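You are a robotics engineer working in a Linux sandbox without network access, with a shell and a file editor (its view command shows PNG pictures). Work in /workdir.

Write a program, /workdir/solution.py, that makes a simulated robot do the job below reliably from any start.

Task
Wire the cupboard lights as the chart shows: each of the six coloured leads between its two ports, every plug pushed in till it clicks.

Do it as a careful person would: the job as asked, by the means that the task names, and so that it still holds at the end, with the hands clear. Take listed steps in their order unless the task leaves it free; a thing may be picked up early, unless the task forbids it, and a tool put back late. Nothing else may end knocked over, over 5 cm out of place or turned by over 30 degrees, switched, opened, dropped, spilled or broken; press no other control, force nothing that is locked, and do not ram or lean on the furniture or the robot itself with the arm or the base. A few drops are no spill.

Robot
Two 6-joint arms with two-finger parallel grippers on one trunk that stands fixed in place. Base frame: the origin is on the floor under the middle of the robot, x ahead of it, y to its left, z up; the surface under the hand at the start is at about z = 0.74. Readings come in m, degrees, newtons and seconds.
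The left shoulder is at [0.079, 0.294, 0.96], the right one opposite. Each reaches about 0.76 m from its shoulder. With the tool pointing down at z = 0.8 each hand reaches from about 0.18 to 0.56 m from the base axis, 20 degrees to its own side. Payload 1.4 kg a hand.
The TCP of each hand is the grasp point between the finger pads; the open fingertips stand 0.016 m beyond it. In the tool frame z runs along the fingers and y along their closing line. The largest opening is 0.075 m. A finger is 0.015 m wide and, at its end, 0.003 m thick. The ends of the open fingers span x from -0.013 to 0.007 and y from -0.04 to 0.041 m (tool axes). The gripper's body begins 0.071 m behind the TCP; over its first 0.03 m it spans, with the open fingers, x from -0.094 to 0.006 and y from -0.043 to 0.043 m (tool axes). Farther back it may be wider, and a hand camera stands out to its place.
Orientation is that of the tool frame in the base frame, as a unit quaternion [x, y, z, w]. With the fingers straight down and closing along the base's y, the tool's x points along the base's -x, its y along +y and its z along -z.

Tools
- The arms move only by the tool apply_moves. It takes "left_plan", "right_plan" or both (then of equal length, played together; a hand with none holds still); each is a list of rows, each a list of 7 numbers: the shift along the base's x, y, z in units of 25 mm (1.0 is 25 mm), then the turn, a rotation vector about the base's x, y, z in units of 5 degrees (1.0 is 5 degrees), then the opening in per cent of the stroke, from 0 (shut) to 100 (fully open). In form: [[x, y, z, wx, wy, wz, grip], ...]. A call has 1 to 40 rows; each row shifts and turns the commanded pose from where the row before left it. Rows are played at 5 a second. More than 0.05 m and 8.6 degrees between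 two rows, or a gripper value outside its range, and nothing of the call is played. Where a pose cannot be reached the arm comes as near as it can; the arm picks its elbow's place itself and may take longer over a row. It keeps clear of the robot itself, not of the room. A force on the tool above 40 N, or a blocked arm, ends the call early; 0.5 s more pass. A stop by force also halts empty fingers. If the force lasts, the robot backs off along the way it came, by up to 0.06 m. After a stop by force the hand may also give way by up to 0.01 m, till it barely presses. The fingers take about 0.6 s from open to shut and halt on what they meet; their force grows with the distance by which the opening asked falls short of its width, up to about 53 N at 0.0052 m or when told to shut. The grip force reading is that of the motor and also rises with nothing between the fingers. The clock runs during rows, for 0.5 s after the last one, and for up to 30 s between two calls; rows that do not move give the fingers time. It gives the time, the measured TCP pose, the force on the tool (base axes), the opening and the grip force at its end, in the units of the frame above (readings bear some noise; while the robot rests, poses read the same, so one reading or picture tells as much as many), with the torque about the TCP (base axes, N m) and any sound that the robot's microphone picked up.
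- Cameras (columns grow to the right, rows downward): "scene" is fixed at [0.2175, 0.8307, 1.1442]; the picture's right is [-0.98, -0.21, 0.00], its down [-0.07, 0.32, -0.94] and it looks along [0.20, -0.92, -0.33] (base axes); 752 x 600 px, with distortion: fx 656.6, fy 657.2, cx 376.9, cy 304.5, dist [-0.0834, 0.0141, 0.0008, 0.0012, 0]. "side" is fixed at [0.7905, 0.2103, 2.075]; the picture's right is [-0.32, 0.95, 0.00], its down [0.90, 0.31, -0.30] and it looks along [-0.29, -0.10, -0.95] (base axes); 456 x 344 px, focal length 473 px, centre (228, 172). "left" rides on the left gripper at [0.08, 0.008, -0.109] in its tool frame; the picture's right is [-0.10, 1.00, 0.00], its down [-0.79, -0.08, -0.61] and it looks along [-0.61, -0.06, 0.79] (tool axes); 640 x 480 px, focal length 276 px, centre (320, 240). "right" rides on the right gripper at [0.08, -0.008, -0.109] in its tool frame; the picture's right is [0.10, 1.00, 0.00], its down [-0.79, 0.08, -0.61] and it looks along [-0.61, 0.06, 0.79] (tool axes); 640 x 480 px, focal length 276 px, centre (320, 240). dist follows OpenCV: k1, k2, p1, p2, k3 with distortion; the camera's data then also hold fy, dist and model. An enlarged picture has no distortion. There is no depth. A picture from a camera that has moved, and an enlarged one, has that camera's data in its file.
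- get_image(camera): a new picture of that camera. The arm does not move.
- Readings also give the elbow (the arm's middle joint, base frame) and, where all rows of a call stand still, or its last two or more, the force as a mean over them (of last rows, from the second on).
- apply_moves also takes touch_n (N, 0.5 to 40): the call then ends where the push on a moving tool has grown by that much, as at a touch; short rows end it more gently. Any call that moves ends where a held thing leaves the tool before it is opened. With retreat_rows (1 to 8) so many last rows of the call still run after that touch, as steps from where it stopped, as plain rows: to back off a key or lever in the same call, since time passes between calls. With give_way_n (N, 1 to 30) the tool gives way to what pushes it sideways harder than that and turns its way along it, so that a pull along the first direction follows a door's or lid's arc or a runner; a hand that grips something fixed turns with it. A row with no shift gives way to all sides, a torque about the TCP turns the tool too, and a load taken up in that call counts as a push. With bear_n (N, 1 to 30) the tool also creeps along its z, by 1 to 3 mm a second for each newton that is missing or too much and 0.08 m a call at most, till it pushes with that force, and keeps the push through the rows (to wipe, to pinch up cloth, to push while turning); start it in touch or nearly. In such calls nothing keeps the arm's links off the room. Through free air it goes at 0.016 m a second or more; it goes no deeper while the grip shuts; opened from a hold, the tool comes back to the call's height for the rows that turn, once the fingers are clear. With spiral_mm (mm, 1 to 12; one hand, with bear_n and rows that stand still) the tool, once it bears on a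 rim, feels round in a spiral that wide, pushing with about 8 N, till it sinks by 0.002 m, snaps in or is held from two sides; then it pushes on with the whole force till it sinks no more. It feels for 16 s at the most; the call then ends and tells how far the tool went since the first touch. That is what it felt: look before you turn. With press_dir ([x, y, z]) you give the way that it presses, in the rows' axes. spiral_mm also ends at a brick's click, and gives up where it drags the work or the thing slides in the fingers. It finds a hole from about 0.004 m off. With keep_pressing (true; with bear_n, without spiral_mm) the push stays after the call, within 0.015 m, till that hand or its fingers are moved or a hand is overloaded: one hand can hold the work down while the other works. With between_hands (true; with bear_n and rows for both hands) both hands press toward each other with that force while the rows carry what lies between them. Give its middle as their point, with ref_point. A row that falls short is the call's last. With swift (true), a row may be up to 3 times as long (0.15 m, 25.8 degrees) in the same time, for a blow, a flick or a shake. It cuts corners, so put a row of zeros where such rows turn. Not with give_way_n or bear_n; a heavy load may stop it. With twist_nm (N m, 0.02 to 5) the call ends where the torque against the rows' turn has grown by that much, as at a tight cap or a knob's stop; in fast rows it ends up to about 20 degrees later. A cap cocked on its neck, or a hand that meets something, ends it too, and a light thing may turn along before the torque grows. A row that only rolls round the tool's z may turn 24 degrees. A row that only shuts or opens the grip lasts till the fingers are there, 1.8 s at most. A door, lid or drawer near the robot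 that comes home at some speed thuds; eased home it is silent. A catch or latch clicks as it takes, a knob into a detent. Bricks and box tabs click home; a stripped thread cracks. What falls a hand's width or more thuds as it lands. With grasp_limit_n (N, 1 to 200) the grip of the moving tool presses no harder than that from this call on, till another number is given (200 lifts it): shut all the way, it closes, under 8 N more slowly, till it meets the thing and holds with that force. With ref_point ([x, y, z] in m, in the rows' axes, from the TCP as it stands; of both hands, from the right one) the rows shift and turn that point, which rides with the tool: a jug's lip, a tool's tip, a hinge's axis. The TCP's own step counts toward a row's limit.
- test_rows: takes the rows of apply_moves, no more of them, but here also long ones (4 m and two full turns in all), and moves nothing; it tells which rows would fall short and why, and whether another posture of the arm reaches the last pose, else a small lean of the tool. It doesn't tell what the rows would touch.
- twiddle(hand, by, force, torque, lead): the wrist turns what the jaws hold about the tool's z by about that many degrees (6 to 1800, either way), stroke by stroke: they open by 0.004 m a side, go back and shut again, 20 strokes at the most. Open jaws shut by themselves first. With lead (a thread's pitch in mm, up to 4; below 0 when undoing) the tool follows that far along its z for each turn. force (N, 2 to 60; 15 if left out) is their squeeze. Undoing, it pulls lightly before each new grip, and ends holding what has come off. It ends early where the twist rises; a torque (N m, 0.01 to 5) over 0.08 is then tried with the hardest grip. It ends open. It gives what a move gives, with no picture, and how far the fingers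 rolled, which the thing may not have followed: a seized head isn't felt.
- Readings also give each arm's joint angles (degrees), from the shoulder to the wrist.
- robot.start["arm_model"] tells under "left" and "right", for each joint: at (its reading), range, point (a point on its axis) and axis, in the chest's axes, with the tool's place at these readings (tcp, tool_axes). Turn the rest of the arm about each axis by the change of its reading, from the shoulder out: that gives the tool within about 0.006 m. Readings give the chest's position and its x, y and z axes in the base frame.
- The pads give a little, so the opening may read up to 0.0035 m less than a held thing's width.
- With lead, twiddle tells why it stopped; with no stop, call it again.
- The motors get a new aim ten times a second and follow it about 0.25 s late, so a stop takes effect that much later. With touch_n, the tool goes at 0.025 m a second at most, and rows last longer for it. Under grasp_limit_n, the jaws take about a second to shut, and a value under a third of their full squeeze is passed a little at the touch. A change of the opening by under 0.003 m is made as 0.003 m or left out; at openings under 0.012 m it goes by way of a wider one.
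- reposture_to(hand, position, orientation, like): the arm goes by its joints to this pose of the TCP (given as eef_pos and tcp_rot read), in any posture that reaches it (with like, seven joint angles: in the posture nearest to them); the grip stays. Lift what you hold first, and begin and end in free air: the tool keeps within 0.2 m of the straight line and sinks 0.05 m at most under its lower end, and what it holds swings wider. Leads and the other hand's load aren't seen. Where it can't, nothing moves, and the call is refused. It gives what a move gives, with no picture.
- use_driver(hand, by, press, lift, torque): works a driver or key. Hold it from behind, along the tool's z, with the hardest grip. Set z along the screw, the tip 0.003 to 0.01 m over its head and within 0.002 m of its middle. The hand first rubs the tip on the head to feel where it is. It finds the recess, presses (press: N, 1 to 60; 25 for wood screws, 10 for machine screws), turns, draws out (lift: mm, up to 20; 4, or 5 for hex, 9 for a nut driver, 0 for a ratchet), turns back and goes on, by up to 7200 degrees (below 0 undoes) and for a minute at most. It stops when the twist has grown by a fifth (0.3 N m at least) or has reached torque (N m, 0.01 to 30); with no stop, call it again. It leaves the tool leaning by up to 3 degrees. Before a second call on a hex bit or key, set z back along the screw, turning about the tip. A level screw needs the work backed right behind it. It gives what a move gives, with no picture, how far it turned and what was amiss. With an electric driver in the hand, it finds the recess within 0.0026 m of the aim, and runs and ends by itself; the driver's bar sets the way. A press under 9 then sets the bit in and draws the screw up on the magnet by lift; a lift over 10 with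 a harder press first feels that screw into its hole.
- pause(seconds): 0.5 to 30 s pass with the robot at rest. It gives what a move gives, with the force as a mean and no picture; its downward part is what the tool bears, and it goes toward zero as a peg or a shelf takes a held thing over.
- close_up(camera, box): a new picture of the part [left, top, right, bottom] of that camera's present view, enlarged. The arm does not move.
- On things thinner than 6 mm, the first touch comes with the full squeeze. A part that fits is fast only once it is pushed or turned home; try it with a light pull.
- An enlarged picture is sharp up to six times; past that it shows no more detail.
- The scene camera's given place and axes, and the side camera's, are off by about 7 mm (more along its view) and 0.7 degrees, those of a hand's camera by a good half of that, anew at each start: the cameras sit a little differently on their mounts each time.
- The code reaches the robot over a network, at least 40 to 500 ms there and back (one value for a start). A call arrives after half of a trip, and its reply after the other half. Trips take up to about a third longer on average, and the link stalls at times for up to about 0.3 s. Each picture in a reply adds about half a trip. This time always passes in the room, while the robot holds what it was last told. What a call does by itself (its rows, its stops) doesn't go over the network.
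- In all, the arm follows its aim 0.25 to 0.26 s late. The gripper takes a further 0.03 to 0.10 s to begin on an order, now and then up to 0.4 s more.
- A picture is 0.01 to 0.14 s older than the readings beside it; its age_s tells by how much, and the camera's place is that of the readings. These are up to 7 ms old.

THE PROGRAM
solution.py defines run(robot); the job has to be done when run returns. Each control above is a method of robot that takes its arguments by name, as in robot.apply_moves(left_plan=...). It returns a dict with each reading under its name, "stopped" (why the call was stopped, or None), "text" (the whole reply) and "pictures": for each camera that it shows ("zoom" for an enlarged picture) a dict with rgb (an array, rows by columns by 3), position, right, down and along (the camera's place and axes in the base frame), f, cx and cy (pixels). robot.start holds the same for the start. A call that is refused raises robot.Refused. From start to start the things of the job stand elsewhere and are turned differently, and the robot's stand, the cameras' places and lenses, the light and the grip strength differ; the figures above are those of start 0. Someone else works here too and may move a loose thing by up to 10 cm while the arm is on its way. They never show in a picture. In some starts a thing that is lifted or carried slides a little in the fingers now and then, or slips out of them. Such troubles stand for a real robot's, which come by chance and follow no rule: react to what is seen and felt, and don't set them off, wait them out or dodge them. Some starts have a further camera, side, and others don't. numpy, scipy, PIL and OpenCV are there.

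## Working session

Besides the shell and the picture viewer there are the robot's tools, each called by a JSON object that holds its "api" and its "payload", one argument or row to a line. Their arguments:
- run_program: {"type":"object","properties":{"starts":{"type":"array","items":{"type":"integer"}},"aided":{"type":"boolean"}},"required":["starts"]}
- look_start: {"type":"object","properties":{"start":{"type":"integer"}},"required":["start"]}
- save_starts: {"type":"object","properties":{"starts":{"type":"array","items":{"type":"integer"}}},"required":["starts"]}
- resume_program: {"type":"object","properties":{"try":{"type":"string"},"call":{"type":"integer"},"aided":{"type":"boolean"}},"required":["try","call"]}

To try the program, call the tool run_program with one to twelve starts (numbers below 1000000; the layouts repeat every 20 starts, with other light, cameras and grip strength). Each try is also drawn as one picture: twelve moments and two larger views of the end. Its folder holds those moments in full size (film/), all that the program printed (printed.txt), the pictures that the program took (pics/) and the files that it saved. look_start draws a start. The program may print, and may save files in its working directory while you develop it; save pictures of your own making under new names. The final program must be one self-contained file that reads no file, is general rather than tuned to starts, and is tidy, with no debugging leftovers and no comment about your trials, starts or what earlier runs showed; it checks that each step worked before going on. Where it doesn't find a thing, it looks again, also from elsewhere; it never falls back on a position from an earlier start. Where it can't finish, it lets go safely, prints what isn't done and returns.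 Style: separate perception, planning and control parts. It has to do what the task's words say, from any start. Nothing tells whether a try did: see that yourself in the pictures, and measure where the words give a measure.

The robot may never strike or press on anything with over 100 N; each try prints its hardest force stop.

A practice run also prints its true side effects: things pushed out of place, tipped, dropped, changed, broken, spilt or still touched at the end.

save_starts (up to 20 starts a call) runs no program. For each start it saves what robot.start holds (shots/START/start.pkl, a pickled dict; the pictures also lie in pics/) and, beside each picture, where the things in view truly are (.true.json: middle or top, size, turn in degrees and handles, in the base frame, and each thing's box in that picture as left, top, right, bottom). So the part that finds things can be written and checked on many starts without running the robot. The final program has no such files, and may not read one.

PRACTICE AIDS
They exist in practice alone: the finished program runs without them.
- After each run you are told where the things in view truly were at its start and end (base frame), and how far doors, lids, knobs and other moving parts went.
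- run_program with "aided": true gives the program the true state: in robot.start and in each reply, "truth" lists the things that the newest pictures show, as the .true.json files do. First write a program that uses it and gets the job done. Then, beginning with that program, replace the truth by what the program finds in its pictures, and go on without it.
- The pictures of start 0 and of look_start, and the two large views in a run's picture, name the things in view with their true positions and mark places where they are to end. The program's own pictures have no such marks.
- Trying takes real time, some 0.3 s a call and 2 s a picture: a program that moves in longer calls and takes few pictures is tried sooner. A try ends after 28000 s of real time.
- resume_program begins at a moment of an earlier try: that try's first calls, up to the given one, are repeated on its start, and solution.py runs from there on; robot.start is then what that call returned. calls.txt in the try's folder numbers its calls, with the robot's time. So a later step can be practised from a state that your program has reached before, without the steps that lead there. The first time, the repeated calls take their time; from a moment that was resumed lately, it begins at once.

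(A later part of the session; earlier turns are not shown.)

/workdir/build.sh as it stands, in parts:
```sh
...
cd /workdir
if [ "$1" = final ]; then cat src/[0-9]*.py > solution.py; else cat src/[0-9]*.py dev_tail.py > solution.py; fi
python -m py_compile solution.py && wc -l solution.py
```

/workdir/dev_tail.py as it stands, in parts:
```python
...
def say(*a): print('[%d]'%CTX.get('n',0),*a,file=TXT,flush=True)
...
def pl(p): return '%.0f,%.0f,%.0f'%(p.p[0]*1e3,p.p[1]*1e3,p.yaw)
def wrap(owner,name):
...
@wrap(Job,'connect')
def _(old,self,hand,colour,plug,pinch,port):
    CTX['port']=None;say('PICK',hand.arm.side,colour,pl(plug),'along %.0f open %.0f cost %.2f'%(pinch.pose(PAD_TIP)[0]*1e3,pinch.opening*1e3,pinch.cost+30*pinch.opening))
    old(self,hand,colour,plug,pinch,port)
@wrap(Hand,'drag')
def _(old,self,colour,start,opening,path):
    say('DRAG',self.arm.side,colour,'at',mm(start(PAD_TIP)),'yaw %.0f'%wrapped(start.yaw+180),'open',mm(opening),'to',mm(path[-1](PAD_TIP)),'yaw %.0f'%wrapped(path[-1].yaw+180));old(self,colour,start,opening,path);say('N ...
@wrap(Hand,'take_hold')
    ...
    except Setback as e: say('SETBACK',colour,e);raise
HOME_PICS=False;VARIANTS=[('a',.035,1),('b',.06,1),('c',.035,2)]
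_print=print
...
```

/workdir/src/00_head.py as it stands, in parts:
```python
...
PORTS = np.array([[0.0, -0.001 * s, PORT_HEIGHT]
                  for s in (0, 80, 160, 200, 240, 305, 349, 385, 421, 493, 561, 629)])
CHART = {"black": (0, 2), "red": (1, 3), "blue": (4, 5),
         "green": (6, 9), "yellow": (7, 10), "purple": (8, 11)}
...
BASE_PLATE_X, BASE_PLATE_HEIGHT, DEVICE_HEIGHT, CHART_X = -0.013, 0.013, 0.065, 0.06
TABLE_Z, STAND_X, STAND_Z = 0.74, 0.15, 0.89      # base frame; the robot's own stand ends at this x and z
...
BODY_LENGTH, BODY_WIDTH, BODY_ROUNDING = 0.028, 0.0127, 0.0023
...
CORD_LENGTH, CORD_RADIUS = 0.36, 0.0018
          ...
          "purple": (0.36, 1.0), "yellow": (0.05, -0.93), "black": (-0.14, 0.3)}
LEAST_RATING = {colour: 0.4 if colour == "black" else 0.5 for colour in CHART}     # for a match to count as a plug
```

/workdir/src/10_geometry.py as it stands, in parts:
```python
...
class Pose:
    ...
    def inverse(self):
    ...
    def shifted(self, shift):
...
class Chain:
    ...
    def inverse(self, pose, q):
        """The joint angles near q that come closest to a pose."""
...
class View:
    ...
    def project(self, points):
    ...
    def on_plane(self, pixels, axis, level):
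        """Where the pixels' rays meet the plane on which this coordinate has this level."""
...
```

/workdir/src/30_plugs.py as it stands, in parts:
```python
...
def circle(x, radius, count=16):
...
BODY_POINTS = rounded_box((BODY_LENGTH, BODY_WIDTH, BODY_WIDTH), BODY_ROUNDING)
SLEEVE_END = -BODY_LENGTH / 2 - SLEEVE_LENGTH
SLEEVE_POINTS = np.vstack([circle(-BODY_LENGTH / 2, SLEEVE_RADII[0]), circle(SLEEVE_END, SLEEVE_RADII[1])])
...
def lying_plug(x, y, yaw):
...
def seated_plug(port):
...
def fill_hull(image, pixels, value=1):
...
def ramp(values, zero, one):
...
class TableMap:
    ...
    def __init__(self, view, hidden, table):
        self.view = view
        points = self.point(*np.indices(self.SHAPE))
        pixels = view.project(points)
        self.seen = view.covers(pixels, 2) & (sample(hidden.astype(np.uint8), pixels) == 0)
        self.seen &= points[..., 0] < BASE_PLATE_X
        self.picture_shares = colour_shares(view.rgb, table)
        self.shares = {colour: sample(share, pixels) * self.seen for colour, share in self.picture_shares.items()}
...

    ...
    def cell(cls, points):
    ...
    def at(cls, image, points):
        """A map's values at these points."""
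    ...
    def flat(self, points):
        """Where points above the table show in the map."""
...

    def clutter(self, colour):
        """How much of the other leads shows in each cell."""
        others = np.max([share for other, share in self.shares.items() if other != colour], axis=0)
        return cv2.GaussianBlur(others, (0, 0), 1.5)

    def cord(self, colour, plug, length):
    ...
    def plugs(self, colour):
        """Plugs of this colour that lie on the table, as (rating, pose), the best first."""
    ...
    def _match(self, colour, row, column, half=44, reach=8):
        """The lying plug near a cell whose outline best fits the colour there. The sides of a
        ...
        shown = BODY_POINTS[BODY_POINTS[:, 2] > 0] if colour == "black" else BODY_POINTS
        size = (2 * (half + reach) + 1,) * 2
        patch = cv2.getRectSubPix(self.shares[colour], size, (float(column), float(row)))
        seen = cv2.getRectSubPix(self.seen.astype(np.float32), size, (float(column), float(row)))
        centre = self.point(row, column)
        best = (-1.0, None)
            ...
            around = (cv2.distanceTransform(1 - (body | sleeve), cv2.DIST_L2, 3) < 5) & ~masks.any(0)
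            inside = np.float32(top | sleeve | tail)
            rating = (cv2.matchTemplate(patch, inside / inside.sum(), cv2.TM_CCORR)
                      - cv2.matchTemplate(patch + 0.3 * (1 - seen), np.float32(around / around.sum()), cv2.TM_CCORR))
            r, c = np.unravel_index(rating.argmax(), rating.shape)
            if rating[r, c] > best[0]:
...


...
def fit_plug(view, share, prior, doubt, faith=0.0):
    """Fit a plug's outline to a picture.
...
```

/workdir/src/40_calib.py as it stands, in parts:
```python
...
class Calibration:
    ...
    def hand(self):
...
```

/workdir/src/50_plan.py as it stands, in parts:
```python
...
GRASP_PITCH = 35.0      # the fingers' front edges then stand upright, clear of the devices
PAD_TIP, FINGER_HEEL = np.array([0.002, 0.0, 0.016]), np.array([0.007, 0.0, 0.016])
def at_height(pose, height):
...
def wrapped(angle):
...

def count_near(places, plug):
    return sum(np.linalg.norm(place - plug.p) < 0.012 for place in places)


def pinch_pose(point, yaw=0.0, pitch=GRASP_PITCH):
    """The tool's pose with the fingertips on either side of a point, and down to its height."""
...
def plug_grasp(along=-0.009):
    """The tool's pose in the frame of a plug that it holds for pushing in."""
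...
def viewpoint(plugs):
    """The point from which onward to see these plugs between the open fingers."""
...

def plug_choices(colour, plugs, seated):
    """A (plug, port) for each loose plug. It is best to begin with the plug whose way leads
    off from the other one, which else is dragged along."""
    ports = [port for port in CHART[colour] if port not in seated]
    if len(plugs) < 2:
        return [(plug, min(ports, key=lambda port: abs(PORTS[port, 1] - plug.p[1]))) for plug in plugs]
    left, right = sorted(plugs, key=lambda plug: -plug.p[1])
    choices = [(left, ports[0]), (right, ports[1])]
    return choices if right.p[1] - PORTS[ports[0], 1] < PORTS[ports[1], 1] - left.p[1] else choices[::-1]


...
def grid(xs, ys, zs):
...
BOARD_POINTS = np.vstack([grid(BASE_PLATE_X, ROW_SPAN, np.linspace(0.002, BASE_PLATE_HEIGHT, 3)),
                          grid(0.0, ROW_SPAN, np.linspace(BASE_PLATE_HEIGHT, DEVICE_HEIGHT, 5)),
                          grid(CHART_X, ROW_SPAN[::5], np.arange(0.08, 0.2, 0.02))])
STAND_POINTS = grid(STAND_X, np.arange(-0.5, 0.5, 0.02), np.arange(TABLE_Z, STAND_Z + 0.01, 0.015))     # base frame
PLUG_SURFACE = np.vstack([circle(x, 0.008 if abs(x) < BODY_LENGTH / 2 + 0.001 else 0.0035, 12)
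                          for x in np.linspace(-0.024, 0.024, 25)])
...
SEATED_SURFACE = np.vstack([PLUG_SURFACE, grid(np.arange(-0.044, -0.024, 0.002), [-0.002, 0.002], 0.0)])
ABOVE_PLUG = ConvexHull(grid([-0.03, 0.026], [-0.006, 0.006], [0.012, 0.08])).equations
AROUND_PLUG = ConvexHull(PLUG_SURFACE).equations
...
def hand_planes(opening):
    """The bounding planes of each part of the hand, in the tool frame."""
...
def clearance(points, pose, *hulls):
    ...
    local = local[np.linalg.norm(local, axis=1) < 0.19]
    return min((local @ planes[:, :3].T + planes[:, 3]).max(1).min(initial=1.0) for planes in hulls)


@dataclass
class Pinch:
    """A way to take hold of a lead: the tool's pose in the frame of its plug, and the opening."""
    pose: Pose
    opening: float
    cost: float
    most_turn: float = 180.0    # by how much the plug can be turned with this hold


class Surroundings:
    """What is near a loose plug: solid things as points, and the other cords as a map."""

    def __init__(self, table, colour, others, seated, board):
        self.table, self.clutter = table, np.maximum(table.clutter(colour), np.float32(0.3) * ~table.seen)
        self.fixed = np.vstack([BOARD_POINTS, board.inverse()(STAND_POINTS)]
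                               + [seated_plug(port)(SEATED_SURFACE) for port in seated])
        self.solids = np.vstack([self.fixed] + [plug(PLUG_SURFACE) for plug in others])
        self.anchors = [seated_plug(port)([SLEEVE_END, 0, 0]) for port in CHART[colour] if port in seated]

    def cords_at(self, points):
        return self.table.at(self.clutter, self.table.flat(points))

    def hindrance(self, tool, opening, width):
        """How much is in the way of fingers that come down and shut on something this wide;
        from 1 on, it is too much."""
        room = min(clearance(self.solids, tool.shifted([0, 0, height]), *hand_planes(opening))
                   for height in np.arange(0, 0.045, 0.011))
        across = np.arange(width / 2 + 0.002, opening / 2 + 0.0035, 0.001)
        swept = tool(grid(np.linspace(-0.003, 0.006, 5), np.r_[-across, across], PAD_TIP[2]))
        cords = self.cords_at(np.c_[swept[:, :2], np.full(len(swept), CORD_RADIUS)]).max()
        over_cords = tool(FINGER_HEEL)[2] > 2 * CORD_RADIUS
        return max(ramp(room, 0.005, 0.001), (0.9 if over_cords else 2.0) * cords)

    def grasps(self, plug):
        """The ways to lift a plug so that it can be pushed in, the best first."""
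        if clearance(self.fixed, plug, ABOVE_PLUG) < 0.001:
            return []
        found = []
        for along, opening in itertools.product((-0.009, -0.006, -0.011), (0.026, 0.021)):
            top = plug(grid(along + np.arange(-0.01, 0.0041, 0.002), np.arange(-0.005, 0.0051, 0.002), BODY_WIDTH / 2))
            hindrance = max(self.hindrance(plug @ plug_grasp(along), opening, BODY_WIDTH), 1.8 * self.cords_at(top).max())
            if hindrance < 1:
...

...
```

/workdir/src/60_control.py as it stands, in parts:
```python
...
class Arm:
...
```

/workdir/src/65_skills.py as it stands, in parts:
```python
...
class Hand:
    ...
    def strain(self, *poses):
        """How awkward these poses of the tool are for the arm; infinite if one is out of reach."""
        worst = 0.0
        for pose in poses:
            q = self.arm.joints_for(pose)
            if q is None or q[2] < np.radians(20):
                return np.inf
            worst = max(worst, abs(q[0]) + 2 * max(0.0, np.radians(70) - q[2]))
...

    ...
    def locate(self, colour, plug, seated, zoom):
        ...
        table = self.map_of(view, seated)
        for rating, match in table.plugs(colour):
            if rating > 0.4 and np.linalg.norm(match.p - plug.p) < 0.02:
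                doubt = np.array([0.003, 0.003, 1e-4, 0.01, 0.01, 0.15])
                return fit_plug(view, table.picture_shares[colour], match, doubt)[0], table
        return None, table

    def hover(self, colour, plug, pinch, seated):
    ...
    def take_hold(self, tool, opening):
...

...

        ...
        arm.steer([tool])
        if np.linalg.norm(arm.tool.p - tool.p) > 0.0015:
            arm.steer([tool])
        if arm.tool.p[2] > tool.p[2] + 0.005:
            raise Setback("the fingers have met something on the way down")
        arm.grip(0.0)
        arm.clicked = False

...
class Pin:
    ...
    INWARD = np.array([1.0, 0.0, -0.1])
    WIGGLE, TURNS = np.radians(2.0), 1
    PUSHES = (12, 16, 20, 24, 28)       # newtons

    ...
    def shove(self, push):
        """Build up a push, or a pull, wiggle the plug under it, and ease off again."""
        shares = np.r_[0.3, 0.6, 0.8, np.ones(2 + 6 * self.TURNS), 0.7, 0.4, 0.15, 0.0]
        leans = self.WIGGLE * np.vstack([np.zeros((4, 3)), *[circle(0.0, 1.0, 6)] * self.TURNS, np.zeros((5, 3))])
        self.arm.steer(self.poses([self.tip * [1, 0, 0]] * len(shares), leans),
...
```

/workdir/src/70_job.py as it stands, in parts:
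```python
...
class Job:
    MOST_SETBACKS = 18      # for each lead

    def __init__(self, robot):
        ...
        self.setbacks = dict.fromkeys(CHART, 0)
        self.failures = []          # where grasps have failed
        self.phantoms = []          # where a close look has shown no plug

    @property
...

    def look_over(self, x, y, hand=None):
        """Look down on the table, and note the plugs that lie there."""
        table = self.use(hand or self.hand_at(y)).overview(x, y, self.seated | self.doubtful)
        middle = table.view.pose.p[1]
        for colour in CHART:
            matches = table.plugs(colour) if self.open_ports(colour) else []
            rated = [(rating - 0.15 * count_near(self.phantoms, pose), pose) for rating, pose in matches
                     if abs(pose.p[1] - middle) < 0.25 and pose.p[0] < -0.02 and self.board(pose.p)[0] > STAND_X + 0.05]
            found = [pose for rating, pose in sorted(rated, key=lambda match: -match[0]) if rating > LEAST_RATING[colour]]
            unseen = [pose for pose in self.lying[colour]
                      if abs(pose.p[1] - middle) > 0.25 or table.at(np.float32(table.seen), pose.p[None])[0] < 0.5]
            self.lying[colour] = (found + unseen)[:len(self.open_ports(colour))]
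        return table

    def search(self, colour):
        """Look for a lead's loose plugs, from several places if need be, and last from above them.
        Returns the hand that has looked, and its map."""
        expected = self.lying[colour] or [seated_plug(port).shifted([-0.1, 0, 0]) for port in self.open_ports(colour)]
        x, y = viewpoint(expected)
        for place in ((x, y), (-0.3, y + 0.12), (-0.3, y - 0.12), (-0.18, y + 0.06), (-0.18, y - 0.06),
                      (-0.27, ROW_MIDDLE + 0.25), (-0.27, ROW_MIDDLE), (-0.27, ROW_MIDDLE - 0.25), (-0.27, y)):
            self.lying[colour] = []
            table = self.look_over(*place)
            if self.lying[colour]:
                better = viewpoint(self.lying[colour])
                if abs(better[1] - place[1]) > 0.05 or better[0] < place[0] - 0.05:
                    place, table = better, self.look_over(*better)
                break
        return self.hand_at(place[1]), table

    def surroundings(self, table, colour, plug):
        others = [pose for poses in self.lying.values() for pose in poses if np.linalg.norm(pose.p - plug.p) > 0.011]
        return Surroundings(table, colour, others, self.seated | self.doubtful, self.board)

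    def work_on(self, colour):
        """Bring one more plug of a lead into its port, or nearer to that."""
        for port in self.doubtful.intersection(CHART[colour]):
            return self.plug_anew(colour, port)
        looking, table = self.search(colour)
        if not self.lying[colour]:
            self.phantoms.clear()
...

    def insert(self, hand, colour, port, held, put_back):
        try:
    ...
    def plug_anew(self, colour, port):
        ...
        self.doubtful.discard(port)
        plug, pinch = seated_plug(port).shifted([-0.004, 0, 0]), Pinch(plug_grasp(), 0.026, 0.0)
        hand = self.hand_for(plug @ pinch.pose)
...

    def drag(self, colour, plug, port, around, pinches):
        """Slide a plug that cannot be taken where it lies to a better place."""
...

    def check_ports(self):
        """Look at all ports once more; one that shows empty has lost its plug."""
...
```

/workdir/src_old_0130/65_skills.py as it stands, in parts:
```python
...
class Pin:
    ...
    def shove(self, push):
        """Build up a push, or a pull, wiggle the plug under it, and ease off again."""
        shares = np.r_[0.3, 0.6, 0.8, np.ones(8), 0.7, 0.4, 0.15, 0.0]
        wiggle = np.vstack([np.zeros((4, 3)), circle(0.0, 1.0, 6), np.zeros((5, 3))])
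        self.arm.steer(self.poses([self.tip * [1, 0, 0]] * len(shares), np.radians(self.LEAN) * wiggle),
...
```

View /workdir/v/l.png

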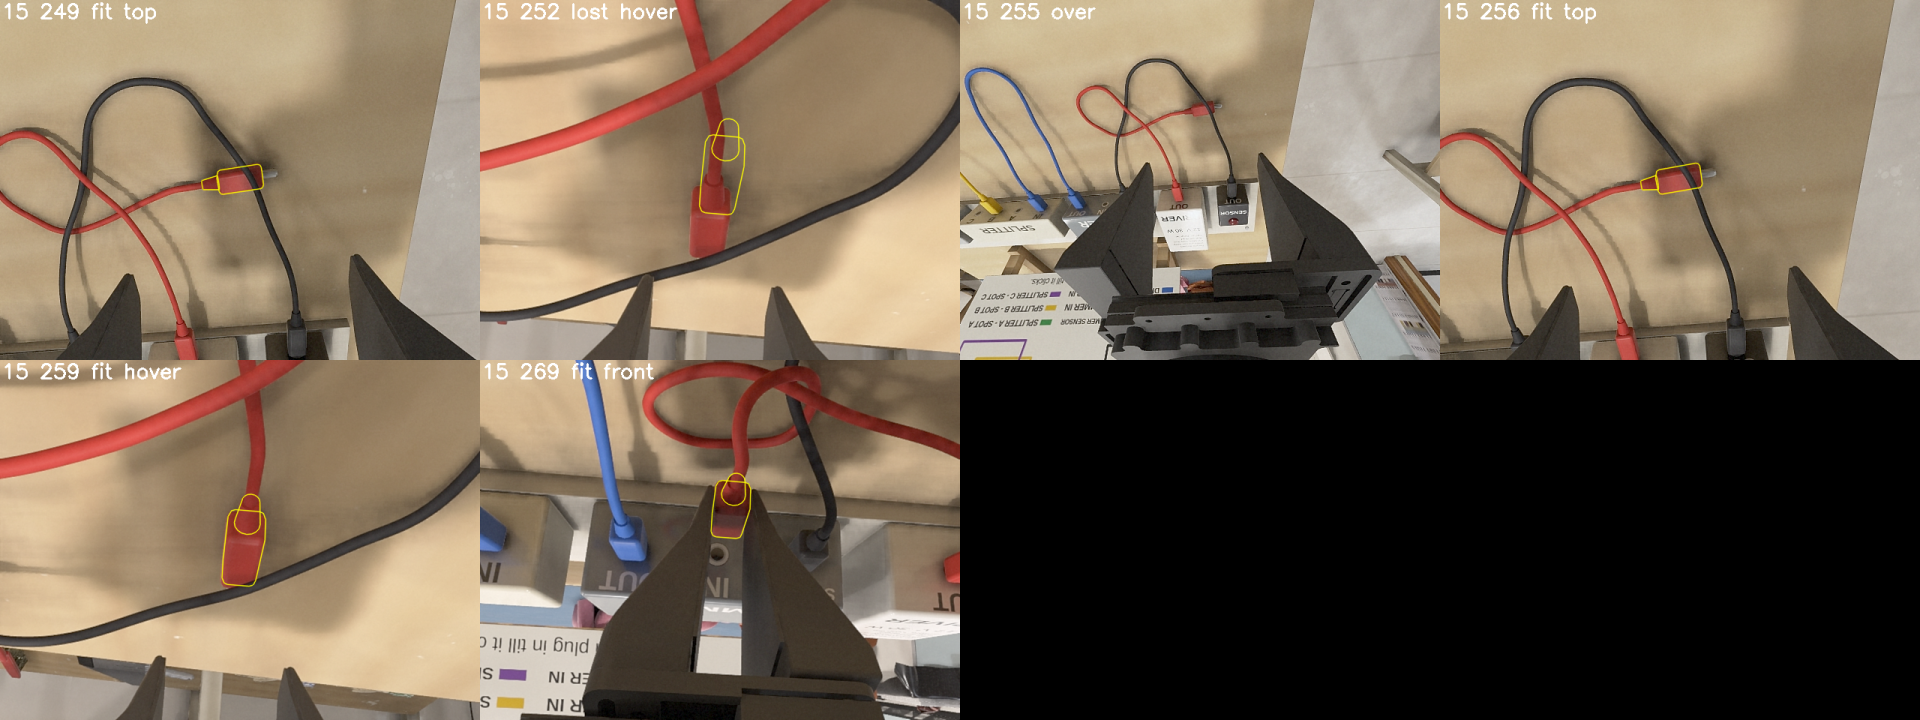

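```bash
cd /workdir && grep -l "pop" runs/01[4-7]*/log.txt; python - <<'E'
def sub(path,a,b):
    s=open(path).read();assert s.count(a)==1,(path,a,s.count(a));open(path,'w').write(s.replace(a,b))
C='src/60_control.py';S='src/65_skills.py';J='src/70_job.py';P='src/50_plan.py';G='src/30_plugs.py';H='src/00_head.py'
# ---- perception
sub(G,'''        self.seen &= points[..., 0] < BASE_PLATE_X
''','''        self.seen &= view.on_plane(pixels, 2, BASE_PLATE_HEIGHT)[..., 0] < BASE_PLATE_X + 0.005
''')
sub(G,'''        points = self.point(*np.indices(self.SHAPE))
        pixels = view.project(points)
''','''        pixels = view.project(self.point(*np.indices(self.SHAPE)))
''')
sub(G,'''        found = []
        for rating, pose in sorted((self._match(colour, *cell) for cell in cells), key=lambda m: -m[0]):
            if all(np.linalg.norm(pose.p - other.p) > 0.013 for _, other in found):
''','''        matches = [self._match(colour, *cell) for cell in cells]
        # Two plugs side by side make but one peak.
        beside = [self.flat(pose([[0, side * BODY_WIDTH, 0]])) for rating, pose in matches for side in (-1, 1) if rating > 0.45]
        matches += [self._match(colour, *np.round(self.cell(point[0]))) for point in beside if self.at(solid, point)[0] > 0.4]
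        found = []
        for rating, pose in sorted(matches, key=lambda match: -match[0]):
            if all(np.linalg.norm(pose.p - other.p) > BODY_WIDTH - 0.002 for _, other in found):
''')
sub(G,'''        size = (2 * (half + reach) + 1,) * 2
        patch = cv2.getRectSubPix(self.shares[colour], size, (float(column), float(row)))
        seen = cv2.getRectSubPix(self.seen.astype(np.float32), size, (float(column), float(row)))
''','''        patch = cv2.getRectSubPix(np.where(self.seen, self.shares[colour], np.float32(0.4)),
                                  (2 * (half + reach) + 1,) * 2, (float(column), float(row)))
''')
sub(G,'''            inside = np.float32(top | sleeve | tail)
            rating = (cv2.matchTemplate(patch, inside / inside.sum(), cv2.TM_CCORR)
                      - cv2.matchTemplate(patch + 0.3 * (1 - seen), np.float32(around / around.sum()), cv2.TM_CCORR))
''','''            inside = top | sleeve | tail
            rating = cv2.matchTemplate(patch, np.float32(inside / inside.sum() - around / around.sum()), cv2.TM_CCORR)
''')
sub(G,'''    def clutter(self, colour):
        """How much of the other leads shows in each cell."""
        others = np.max([share for other, share in self.shares.items() if other != colour], axis=0)
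        return cv2.GaussianBlur(others, (0, 0), 1.5)
''','''    def near(self, plug, cord):
        """The cells that a plug and this stretch of its cord take up, with a margin."""
        mask = np.zeros(self.SHAPE, np.uint8)
        for part in (BODY_POINTS, SLEEVE_POINTS):
            fill_hull(mask, self.cell(self.flat(plug(part)))[:, ::-1] + 0.5)
        cv2.polylines(mask, [np.int32(np.round(self.cell(cord)[:, ::-1]))], False, 1, 4)
        return cv2.distanceTransform(1 - mask, cv2.DIST_L2, 3) <= 3

    def clutter(self, colour, exempt=True):
        """How much of any lead shows in each cell, leaving out this colour in the exempt cells."""
        shares = [np.where(exempt, 0, share) if other == colour else share for other, share in self.shares.items()]
        return cv2.GaussianBlur(np.max(shares, axis=0), (0, 0), 1.5)
''')
sub(H,'''LEAST_RATING = {colour: 0.4 if colour == "black" else 0.5 for colour in CHART}     # for a match to count as a plug
''','''# the least rating for a match to count as a plug, from afar and in a close look
FAR_RATING, CLOSE_RATING = {colour: 0.33 if colour == "black" else 0.46 for colour in CHART}, 0.47
''')
# ---- planning
s=open(P).read();i=s.index('@dataclass\nclass Pinch')
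s=s[:i]+'''@dataclass
class Pinch:
    """A way to take hold of a lead: the tool's pose in the frame of its plug, and the opening."""
    pose: Pose
    opening: float
    cost: float = 0.0
    lifts: bool = True          # else the plug is only dragged
    most_turn: float = 180.0    # by how much the plug can be turned with this hold


class LoosePlug:
    """A plug on the table and what is near it: solid things as points, and the cords as a map."""
    DRAG_COST = 1.3

    def __init__(self, table, colour, pose, others, seated, board, cord=None):
        """Given a cord, the plug is not in sight, but only thought to be at that cord's end."""
        self.table, self.colour, self.pose, self.in_sight = table, colour, pose, cord is None
        self.cord = table.cord(colour, pose, 0.16) if self.in_sight else cord
        self.clutter = np.maximum(table.clutter(colour, table.near(pose, self.cord)), np.float32(0.3) * ~table.seen)
        self.fixed = np.vstack([BOARD_POINTS, board.inverse()(STAND_POINTS)]
                               + [seated_plug(port)(SEATED_SURFACE) for port in seated])
        self.others = np.reshape([other(PLUG_SURFACE) for other in others], (-1, 3))
        self.anchors = [seated_plug(port)([SLEEVE_END, 0, 0]) for port in CHART[colour] if port in seated]

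    def cords_at(self, points):
        return self.table.at(self.clutter, self.table.flat(points))

    def hindrance(self, tool, opening, width, above=0.0):
        """The cost of what is in the way of fingers that come down and shut on something this
        wide. Loose things make it a last resort; fixed ones bar it."""
        way = [tool.shifted([0, 0, height]) for height in np.arange(0, 0.045, 0.011)]
        room, spare = (min(clearance(points, pose, *hand_planes(opening)) for pose in way)
                       for points in (self.fixed, self.others))
        across = np.arange(width / 2 + 0.002, opening / 2 + 0.0035, 0.001)
        swept = tool(grid(np.linspace(-0.003, 0.006, 5), np.r_[-across, across], PAD_TIP[2]))
        cords = self.cords_at(np.c_[swept[:, :2], np.full(len(swept), CORD_RADIUS)]).max()
        over_cords = tool(FINGER_HEEL)[2] > 2 * CORD_RADIUS
        worst = max(ramp(room, 0.006, 0.001), 2 * ramp(spare, 0.005, -0.003), (0.9 if over_cords else 2.0) * cords, above)
        return np.inf if room < 0.001 else worst + 2.0 * (worst >= 1)

    def grasps(self):
        """The ways to lift the plug so that it can be pushed in."""
        plug = self.pose
        if not self.in_sight or clearance(self.fixed, plug, ABOVE_PLUG) < 0.001:
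            return
        for along, opening in itertools.product((-0.009, -0.006, -0.011), (0.026, 0.021)):
            top = plug(grid(along + np.linspace(-0.01, 0.004, 8), np.linspace(-0.005, 0.005, 6), BODY_WIDTH / 2))
            hindrance = self.hindrance(plug @ plug_grasp(along), opening, BODY_WIDTH, 2 * self.cords_at(top).max())
            yield Pinch(plug_grasp(along), opening, hindrance + 30 * (abs(along + 0.009) + 0.026 - opening))

    def holds(self):
        """The ways to take hold of the plug or its cord so as to drag it."""
        plug, cord = self.pose, self.cord
        places = []     # the fingertips' place, yaw, width of what they take, cost, most turn
        if self.in_sight:
            for along, tips in itertools.product((-0.008, 0.0, 0.008), (0.0, 0.005)):
                places.append((plug([along, 0, tips - BODY_WIDTH / 2]), plug.yaw, BODY_WIDTH, 20 * tips, 180))
            places.append((plug([SLEEVE_END + 0.005, 0, -BODY_WIDTH / 2]), plug.yaw, 0.008, 0.2, 90))
        for index in range(2 if self.in_sight else 6, min(len(cord) - 1, 30), 2):
            x, y = cord[index - 1] - cord[index + 1]
            places.append((np.r_[cord[index], -0.0005], np.degrees(np.arctan2(y, x)), 2 * CORD_RADIUS,
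                           0.4 + 0.03 * index, 30))
        for (point, yaw, width, cost, most_turn), pitch, flip in itertools.product(places, (35, 18, 0), (0, 180)):
            if abs(wrapped(yaw + flip)) <= 105:
                tool, opening = pinch_pose(point, yaw + flip, pitch), width + 0.011
                cost += self.DRAG_COST + self.hindrance(tool, opening, width) + (GRASP_PITCH + flip - pitch) / 500
                yield Pinch(plug.inverse() @ tool, opening, cost, False, most_turn)

    def free_spots(self, port, shunned):
        """Other places for the plug, where it can well be taken, the best first."""
        rated, plug = [], self.pose
        for x, aside, yaw in itertools.product(np.arange(-0.15, -0.07, 0.015), np.arange(-0.09, 0.091, 0.015),
                                               range(-60, 61, 20)):
            spot = lying_plug(x, plug.p[1] + aside, yaw)
            sleeve, way = spot([SLEEVE_END, 0, 0]), np.linalg.norm(spot.p - plug.p)
            taut = any(np.linalg.norm(sleeve - anchor) > 0.68 * CORD_LENGTH for anchor in self.anchors)
            if way > 0.025 and not taut and PORTS[-1, 1] - 0.02 < spot.p[1] < 0.02:
                cords = self.cords_at(spot(grid(np.arange(-0.02, 0.021, 0.004), np.arange(-0.02, 0.021, 0.004), -0.004)))
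                rated.append((5 * cords.mean() + 0.5 * cords.max() + 2 * way + 3 * abs(x + 0.11) + abs(yaw) / 300
                              + 2 * abs(spot.p[1] - PORTS[port, 1]) + 0.3 * count_near(shunned, spot.p, 0.02), spot))
        return [spot for _, spot in sorted(rated, key=lambda item: item[0])]

    def drag_path(self, pinch, spot):
        """The tool's way that slides the plug to a spot and then turns it, or None if it is barred."""
        plug = self.pose
        angle = np.clip(wrapped(spot.yaw - plug.yaw), -pinch.most_turn, pinch.most_turn)
        start = wrapped((plug @ pinch.pose).yaw + 180)
        angle = np.clip(start + angle, -80, 80) - start
        slid = [plug.shifted(share * (spot.p - plug.p)) for share in np.linspace(0.2, 1, 5)]
        turned = [lying_plug(*spot.p[:2], plug.yaw + share * angle) for share in np.linspace(0.25, 1, 4)]
        least = min(0.002, clearance(self.fixed, plug, AROUND_PLUG))
        for pose in slid + turned:
            if (clearance(self.fixed, pose @ pinch.pose, *hand_planes(pinch.opening)) < 0.002
                    or clearance(self.fixed, pose, AROUND_PLUG) < least):
                return None
        return [pose @ pinch.pose for pose in slid[-1:] + turned[1::2]]


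def options(plugs, seated, tried):
    """Each way to go on with a lead's loose plugs, as (plug, port, pinch), the best first.
    Holds near those already tried go down the list."""
    rated = []
    for rank, (plug, port) in enumerate(plug_choices(plugs, seated)):
        for pinch in itertools.chain(plug.grasps(), plug.holds()):
            repeats = count_near(tried, (plug.pose @ pinch.pose)(PAD_TIP), 0.009)
            rated.append((pinch.cost + 0.5 * rank + 0.8 * repeats, plug, port, pinch))
    return [option for cost, *option in sorted(rated, key=lambda item: item[0]) if cost < np.inf]
'''
open(P,'w').write(s)
sub(P,'''def count_near(places, plug):
    return sum(np.linalg.norm(place - plug.p) < 0.012 for place in places)
''','''def count_near(places, point, radius):
    return sum(np.linalg.norm((place - point)[:2]) < radius for place in places)
''')
sub(P,'''def plug_choices(colour, plugs, seated):''','''def plug_choices(plugs, seated):''')
sub(P,'''    ports = [port for port in CHART[colour] if port not in seated]
    if len(plugs) < 2:
        return [(plug, min(ports, key=lambda port: abs(PORTS[port, 1] - plug.p[1]))) for plug in plugs]
    left, right = sorted(plugs, key=lambda plug: -plug.p[1])
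    choices = [(left, ports[0]), (right, ports[1])]
    return choices if right.p[1] - PORTS[ports[0], 1] < PORTS[ports[1], 1] - left.p[1] else choices[::-1]
''','''    ports = [port for port in CHART[plugs[0].colour] if port not in seated]
    if len(plugs) == 1:
        return [(plugs[0], min(ports, key=lambda port: abs(PORTS[port, 1] - plugs[0].pose.p[1])))]
    left, right = sorted(plugs, key=lambda plug: -plug.pose.p[1])
    choices = [(left, ports[0]), (right, ports[1])]
    return choices if left.pose.p[1] + right.pose.p[1] < PORTS[ports, 1].sum() else choices[::-1]
''')
sub(P,'''    return min((local @ planes[:, :3].T + planes[:, 3]).max(1).min(initial=1.0) for planes in hulls)''','''    return min((local @ planes[:, :3].T + planes[:, 3]).max(1).min(initial=1.0) for planes in hulls)''')
# ---- skills
sub(S,'''        for pose in poses:
            q = self.arm.joints_for(pose)
            if q is None or q[2] < np.radians(20):
''','''        for pose in (*poses, *(at_height(pose, TRAVEL_HEIGHT) for pose in poses)):
            q = self.arm.joints_for(pose)
            if q is None or q[2] < np.radians(35):
''')
sub(S,'''        """How awkward these poses of the tool are for the arm; infinite if one is out of reach."""''','''        """How awkward it is for the arm to come down to these poses; infinite if one is out of reach."""''')
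sub(S,'''        for rating, match in table.plugs(colour):
            if rating > 0.4 and np.linalg.norm(match.p - plug.p) < 0.02:
                doubt = np.array([0.003, 0.003, 1e-4, 0.01, 0.01, 0.15])
                return fit_plug(view, table.picture_shares[colour], match, doubt)[0], table
        return None, table
''','''        matches = [match for rating, match in table.plugs(colour)
                   if rating > CLOSE_RATING and np.linalg.norm(match.p - plug.p) < 0.02]
        if not matches:
            return None, table
        nearest = min(matches, key=lambda match: np.linalg.norm(match.p - plug.p))
        doubt = np.array([0.003, 0.003, 1e-4, 0.01, 0.01, 0.15])
        return fit_plug(view, table.picture_shares[colour], nearest, doubt)[0], table
''')
sub(S,'''        if np.linalg.norm(arm.tool.p - tool.p) > 0.0015:
            arm.steer([tool])
        if arm''','''        if np.linalg.norm(arm.tool.p - tool.p) > 0.0015:
            arm.steer([tool])
        if arm.tool.p[2] > tool.p[2] + 0.003:       # a raised cord yields to a light push
            arm.steer([tool], np.array([0.0, 0.0, -2.5]))
        if arm''')
sub(S,"    WIGGLE, TURNS = np.radians(2.0), 1\n    PUSHES = (12, 16, 20, 24, 28) ","    WIGGLE = np.radians(2.2)\n    PUSHES = (12, 16, 20, 24, 28, 30) ")
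sub(S,"np.ones(2 + 6 * self.TURNS)","np.ones(8)")
sub(S,"*[circle(0.0, 1.0, 6)] * self.TURNS,","circle(0.0, 1.0, 6),")
# ---- job
s=open(J).read();i=s.index('    def look_over(self');j=s.index('    def insert(self')
s=s[:i]+'''    def look_over(self, x, y, hand=None):
        """Look down on the table, and note the plugs that seem to lie there."""
        table = self.use(hand or self.hand_at(y)).overview(x, y, self.seated | self.doubtful)
        middle = table.view.pose.p[1]
        for colour in CHART:
            matches = table.plugs(colour) if self.open_ports(colour) else []
            rated = [(rating - 0.15 * count_near(self.phantoms[colour], pose.p, 0.015), pose) for rating, pose in matches
                     if abs(pose.p[1] - middle) < 0.25 and self.board(pose.p)[0] > STAND_X + 0.05]
            found = [pose for rating, pose in sorted(rated, key=lambda match: -match[0]) if rating > FAR_RATING[colour]]
            unseen = [pose for pose in self.lying[colour]
                      if abs(pose.p[1] - middle) > 0.25 or table.at(np.float32(table.seen), pose.p[None])[0] < 0.5]
            self.lying[colour] = (found + unseen)[:len(self.open_ports(colour))]
        return table

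    def loose_plug(self, table, colour, pose, cord=None):
        others = [other for poses in self.lying.values() for other in poses if np.linalg.norm(other.p - pose.p) > 0.009]
        return LoosePlug(table, colour, pose, others, self.seated | self.doubtful, self.board, cord)

    def look_closely(self, hand, colour):
        """Those of a lead's seeming plugs that a close look bears out."""
        looks = []
        for guess in self.lying[colour]:
            pose, table = hand.locate(colour, guess, self.seated | self.doubtful, 2.0)
            if pose is None:
                self.phantoms[colour].append(guess.p)
            elif not count_near([other.p for other, _ in looks], pose.p, 0.009):
                looks.append((pose, table))
        self.lying[colour] = [pose for pose, _ in looks]
        return [self.loose_plug(table, colour, pose) for pose, table in looks]

    def search(self, colour):
        """Find a lead's loose plugs, from several places if need be, and last from above them."""
        x, y = viewpoint(self.lying[colour] or [seated_plug(port).shifted([-0.1, 0, 0]) for port in self.open_ports(colour)])
        for place in ((x, y), (-0.3, y + 0.12), (-0.3, y - 0.12), (-0.18, y + 0.06), (-0.18, y - 0.06),
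                      (-0.27, ROW_MIDDLE + 0.25), (-0.27, ROW_MIDDLE), (-0.27, ROW_MIDDLE - 0.25), (-0.27, y)):
            self.lying[colour] = []
            self.look_over(*place)
            better = viewpoint(self.lying[colour]) if self.lying[colour] else place
            if abs(better[1] - place[1]) > 0.05 or better[0] < place[0] - 0.05:
                self.look_over(*(place := better))
            if plugs := self.look_closely(self.hand_at(place[1]), colour):
                return plugs
        self.phantoms[colour].clear()
        return [self.follow_cord(colour)]

    def follow_cord(self, colour):
        """Follow the cord from a lead's seated plug to where it gets lost: the other plug is there."""
        for port, aside in itertools.product(self.seated.intersection(CHART[colour]), (0.0, -0.04, 0.04)):
            table = self.look_over(-0.26, PORTS[port, 1] + aside)
            cord = table.cord(colour, seated_plug(port), CORD_LENGTH)[::-1]
            if len(cord) > 24:
                x, y = cord[0] - cord[3]
                sleeve = lying_plug(*cord[0], np.degrees(np.arctan2(y, x)))
                return self.loose_plug(table, colour, Pose(sleeve.R, sleeve([-SLEEVE_END, 0, 0])), cord[:-16])
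        raise Setback(f"no {colour} plug is to be seen")

    def work_on(self, colour):
        """Bring one more plug of a lead into its port, or nearer to that."""
        for port in self.doubtful.intersection(CHART[colour]):
            return self.plug_anew(colour, port)
        for plug, port, pinch in options(self.search(colour), self.seated, self.tried):
            start = plug.pose @ pinch.pose
            if pinch.lifts:
                if hand := self.hand_for(start, seated_plug(port) @ pinch.pose):
                    return self.connect(self.use(hand), plug, pinch, port)
            elif self.hand_for(start):
                for spot in plug.free_spots(port, self.tried)[:60:3]:
                    path = plug.drag_path(pinch, spot)
                    if path and (hand := self.hand_for(start, *path)):
                        self.lying[colour] = [spot]
                        return self.drag(self.use(hand), plug, pinch, path)
        raise Setback(f"the {colour} plug can be neither taken nor dragged")

    def drag(self, hand, plug, pinch, path):
        """Slide a plug that cannot be taken where it lies to a better place."""
        self.setbacks[plug.colour] += 1
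        self.tried.append((plug.pose @ pinch.pose)(PAD_TIP))
        try:
            pose = hand.hover(plug.colour, plug.pose, pinch, self.seated) or plug.pose
            hand.drag(plug.colour, pose @ pinch.pose, pinch.opening, path)
        finally:
            hand.let_go()

    def connect(self, hand, plug, pinch, port):
        """Take a plug off the table and plug it in; else put it back."""
        colour = plug.colour
        self.tried.append((plug.pose @ pinch.pose)(PAD_TIP))
        pose = hand.hover(colour, plug.pose, pinch, self.seated)
        if pose is None:
            raise Setback(f"the {colour} plug does not show where it was")
        try:
            self.insert(hand, colour, port, hand.take_plug(colour, pose, pinch), pose @ pinch.pose)
            self.tried.pop()
            self.lying[colour] = [other for other in self.lying[colour] if other is not plug.pose]
        finally:
            hand.let_go()

'''+s[j:]
i=s.index('    def drag(self, colour, plug, port, around');j=s.index('    def check_ports(self')
s=s[:i]+s[j:]
s=s.replace('''        self.failures = []          # where grasps have failed
        self.phantoms = []          # where a close look has shown no plug
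''','''        self.tried = []             # where the fingers have taken hold without getting a plug in
        self.phantoms = {colour: [] for colour in CHART}        # where a close look has shown no plug
''').replace('Pinch(plug_grasp(), 0.026, 0.0)','Pinch(plug_grasp(), 0.026)').replace('MOST_SETBACKS = 18','MOST_SETBACKS = 24')
open(J,'w').write(s)
D='dev_tail.py'
sub(D,'''def _(old,self,hand,colour,plug,pinch,port):
    CTX['port']=None;say('PICK',hand.arm.side,colour,pl(plug),'along %.0f open %.0f cost %.2f'%(pinch.pose(PAD_TIP)[0]*1e3,pinch.opening*1e3,pinch.cost+30*pinch.opening))
    old(self,hand,colour,plug,pinch,port)
''','''def _(old,self,hand,plug,pinch,port):
    CTX['port']=None;say('PICK',hand.arm.side,plug.colour,pl(plug.pose),'along %.0f open %.0f cost %.2f'%(pinch.pose(PAD_TIP)[0]*1e3,pinch.opening*1e3,pinch.cost))
    old(self,hand,plug,pinch,port)
@wrap(Job,'drag')
def _(old,self,hand,plug,pinch,path):
    CTX['why']='%s cost %.2f'%(pl(plug.pose),pinch.cost)+('' if plug.in_sight else ' BYCORD');old(self,hand,plug,pinch,path)
''')
sub(D,"say('DRAG',self.arm.side,colour,'at'","say('DRAG',self.arm.side,colour,CTX['why'],'at'")
sub(D,"VARIANTS=[('a',.035,1),('b',.06,1),('c',.035,2)]","VARIANTS=[]")
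E
sed -i 's/                cost += self.DRAG_COST + self.hindrance(tool, opening, width) + (GRASP_PITCH + flip - pitch) \/ 500/                extra = self.DRAG_COST + self.hindrance(tool, opening, width) + (GRASP_PITCH + flip - pitch) \/ 500/; s/yield Pinch(plug.inverse() @ tool, opening, cost, False, most_turn)/yield Pinch(plug.inverse() @ tool, opening, cost + extra, False, most_turn)/' src/50_plan.py
./build.sh; python t_rate.py 017_start13:black:234,236,240,259,261 017_start9:yellow:367,368,370 017_start12:yellow:220,221,223,234
```

```text
runs/014_start0/log.txt
runs/014_start11/log.txt
runs/014_start3/log.txt
runs/014_start5/log.txt
runs/014_start6/log.txt
runs/014_start8/log.txt
runs/015_start5/log.txt
runs/016_start11/log.txt
runs/016_start6/log.txt
1760 solution.py
017_start13 234 over 0.53@-25,-145,-140
017_start13 236 over 0.54@-305,-121,-90 0.32@-14,-132,-150
017_start13 240 over 0.53@-25,-140,-140
017_start13 259 fit 0.62@-20,-138,40
017_start13 261 fit 0.76@-20,-138,40
017_start9 367 over 0.60@-36,-358,40 0.40@-66,-383,-140 0.39@-90,-396,-150 0.39@-116,-418,20
017_start9 368 fit 0.58@-24,-348,40 0.39@-93,-398,-150 0.39@-65,-383,-140
017_start9 370 fit 0.89@-22,-351,40
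017_start12 220 over 0.65@-101,-342,10 0.44@-90,-353,20 0.43@-180,-395,-150
017_start12 221 fit 0.75@-101,-342,10 0.44@-94,-357,20 0.44@-154,-347,-180 0.36@-170,-391,-150
017_start12 223 fit 0.59@-99,-340,10 0.49@-97,-357,20
017_start12 234 fit 0.73@-101,-342,10 0.62@-91,-355,20 0.43@-158,-347,-180
```

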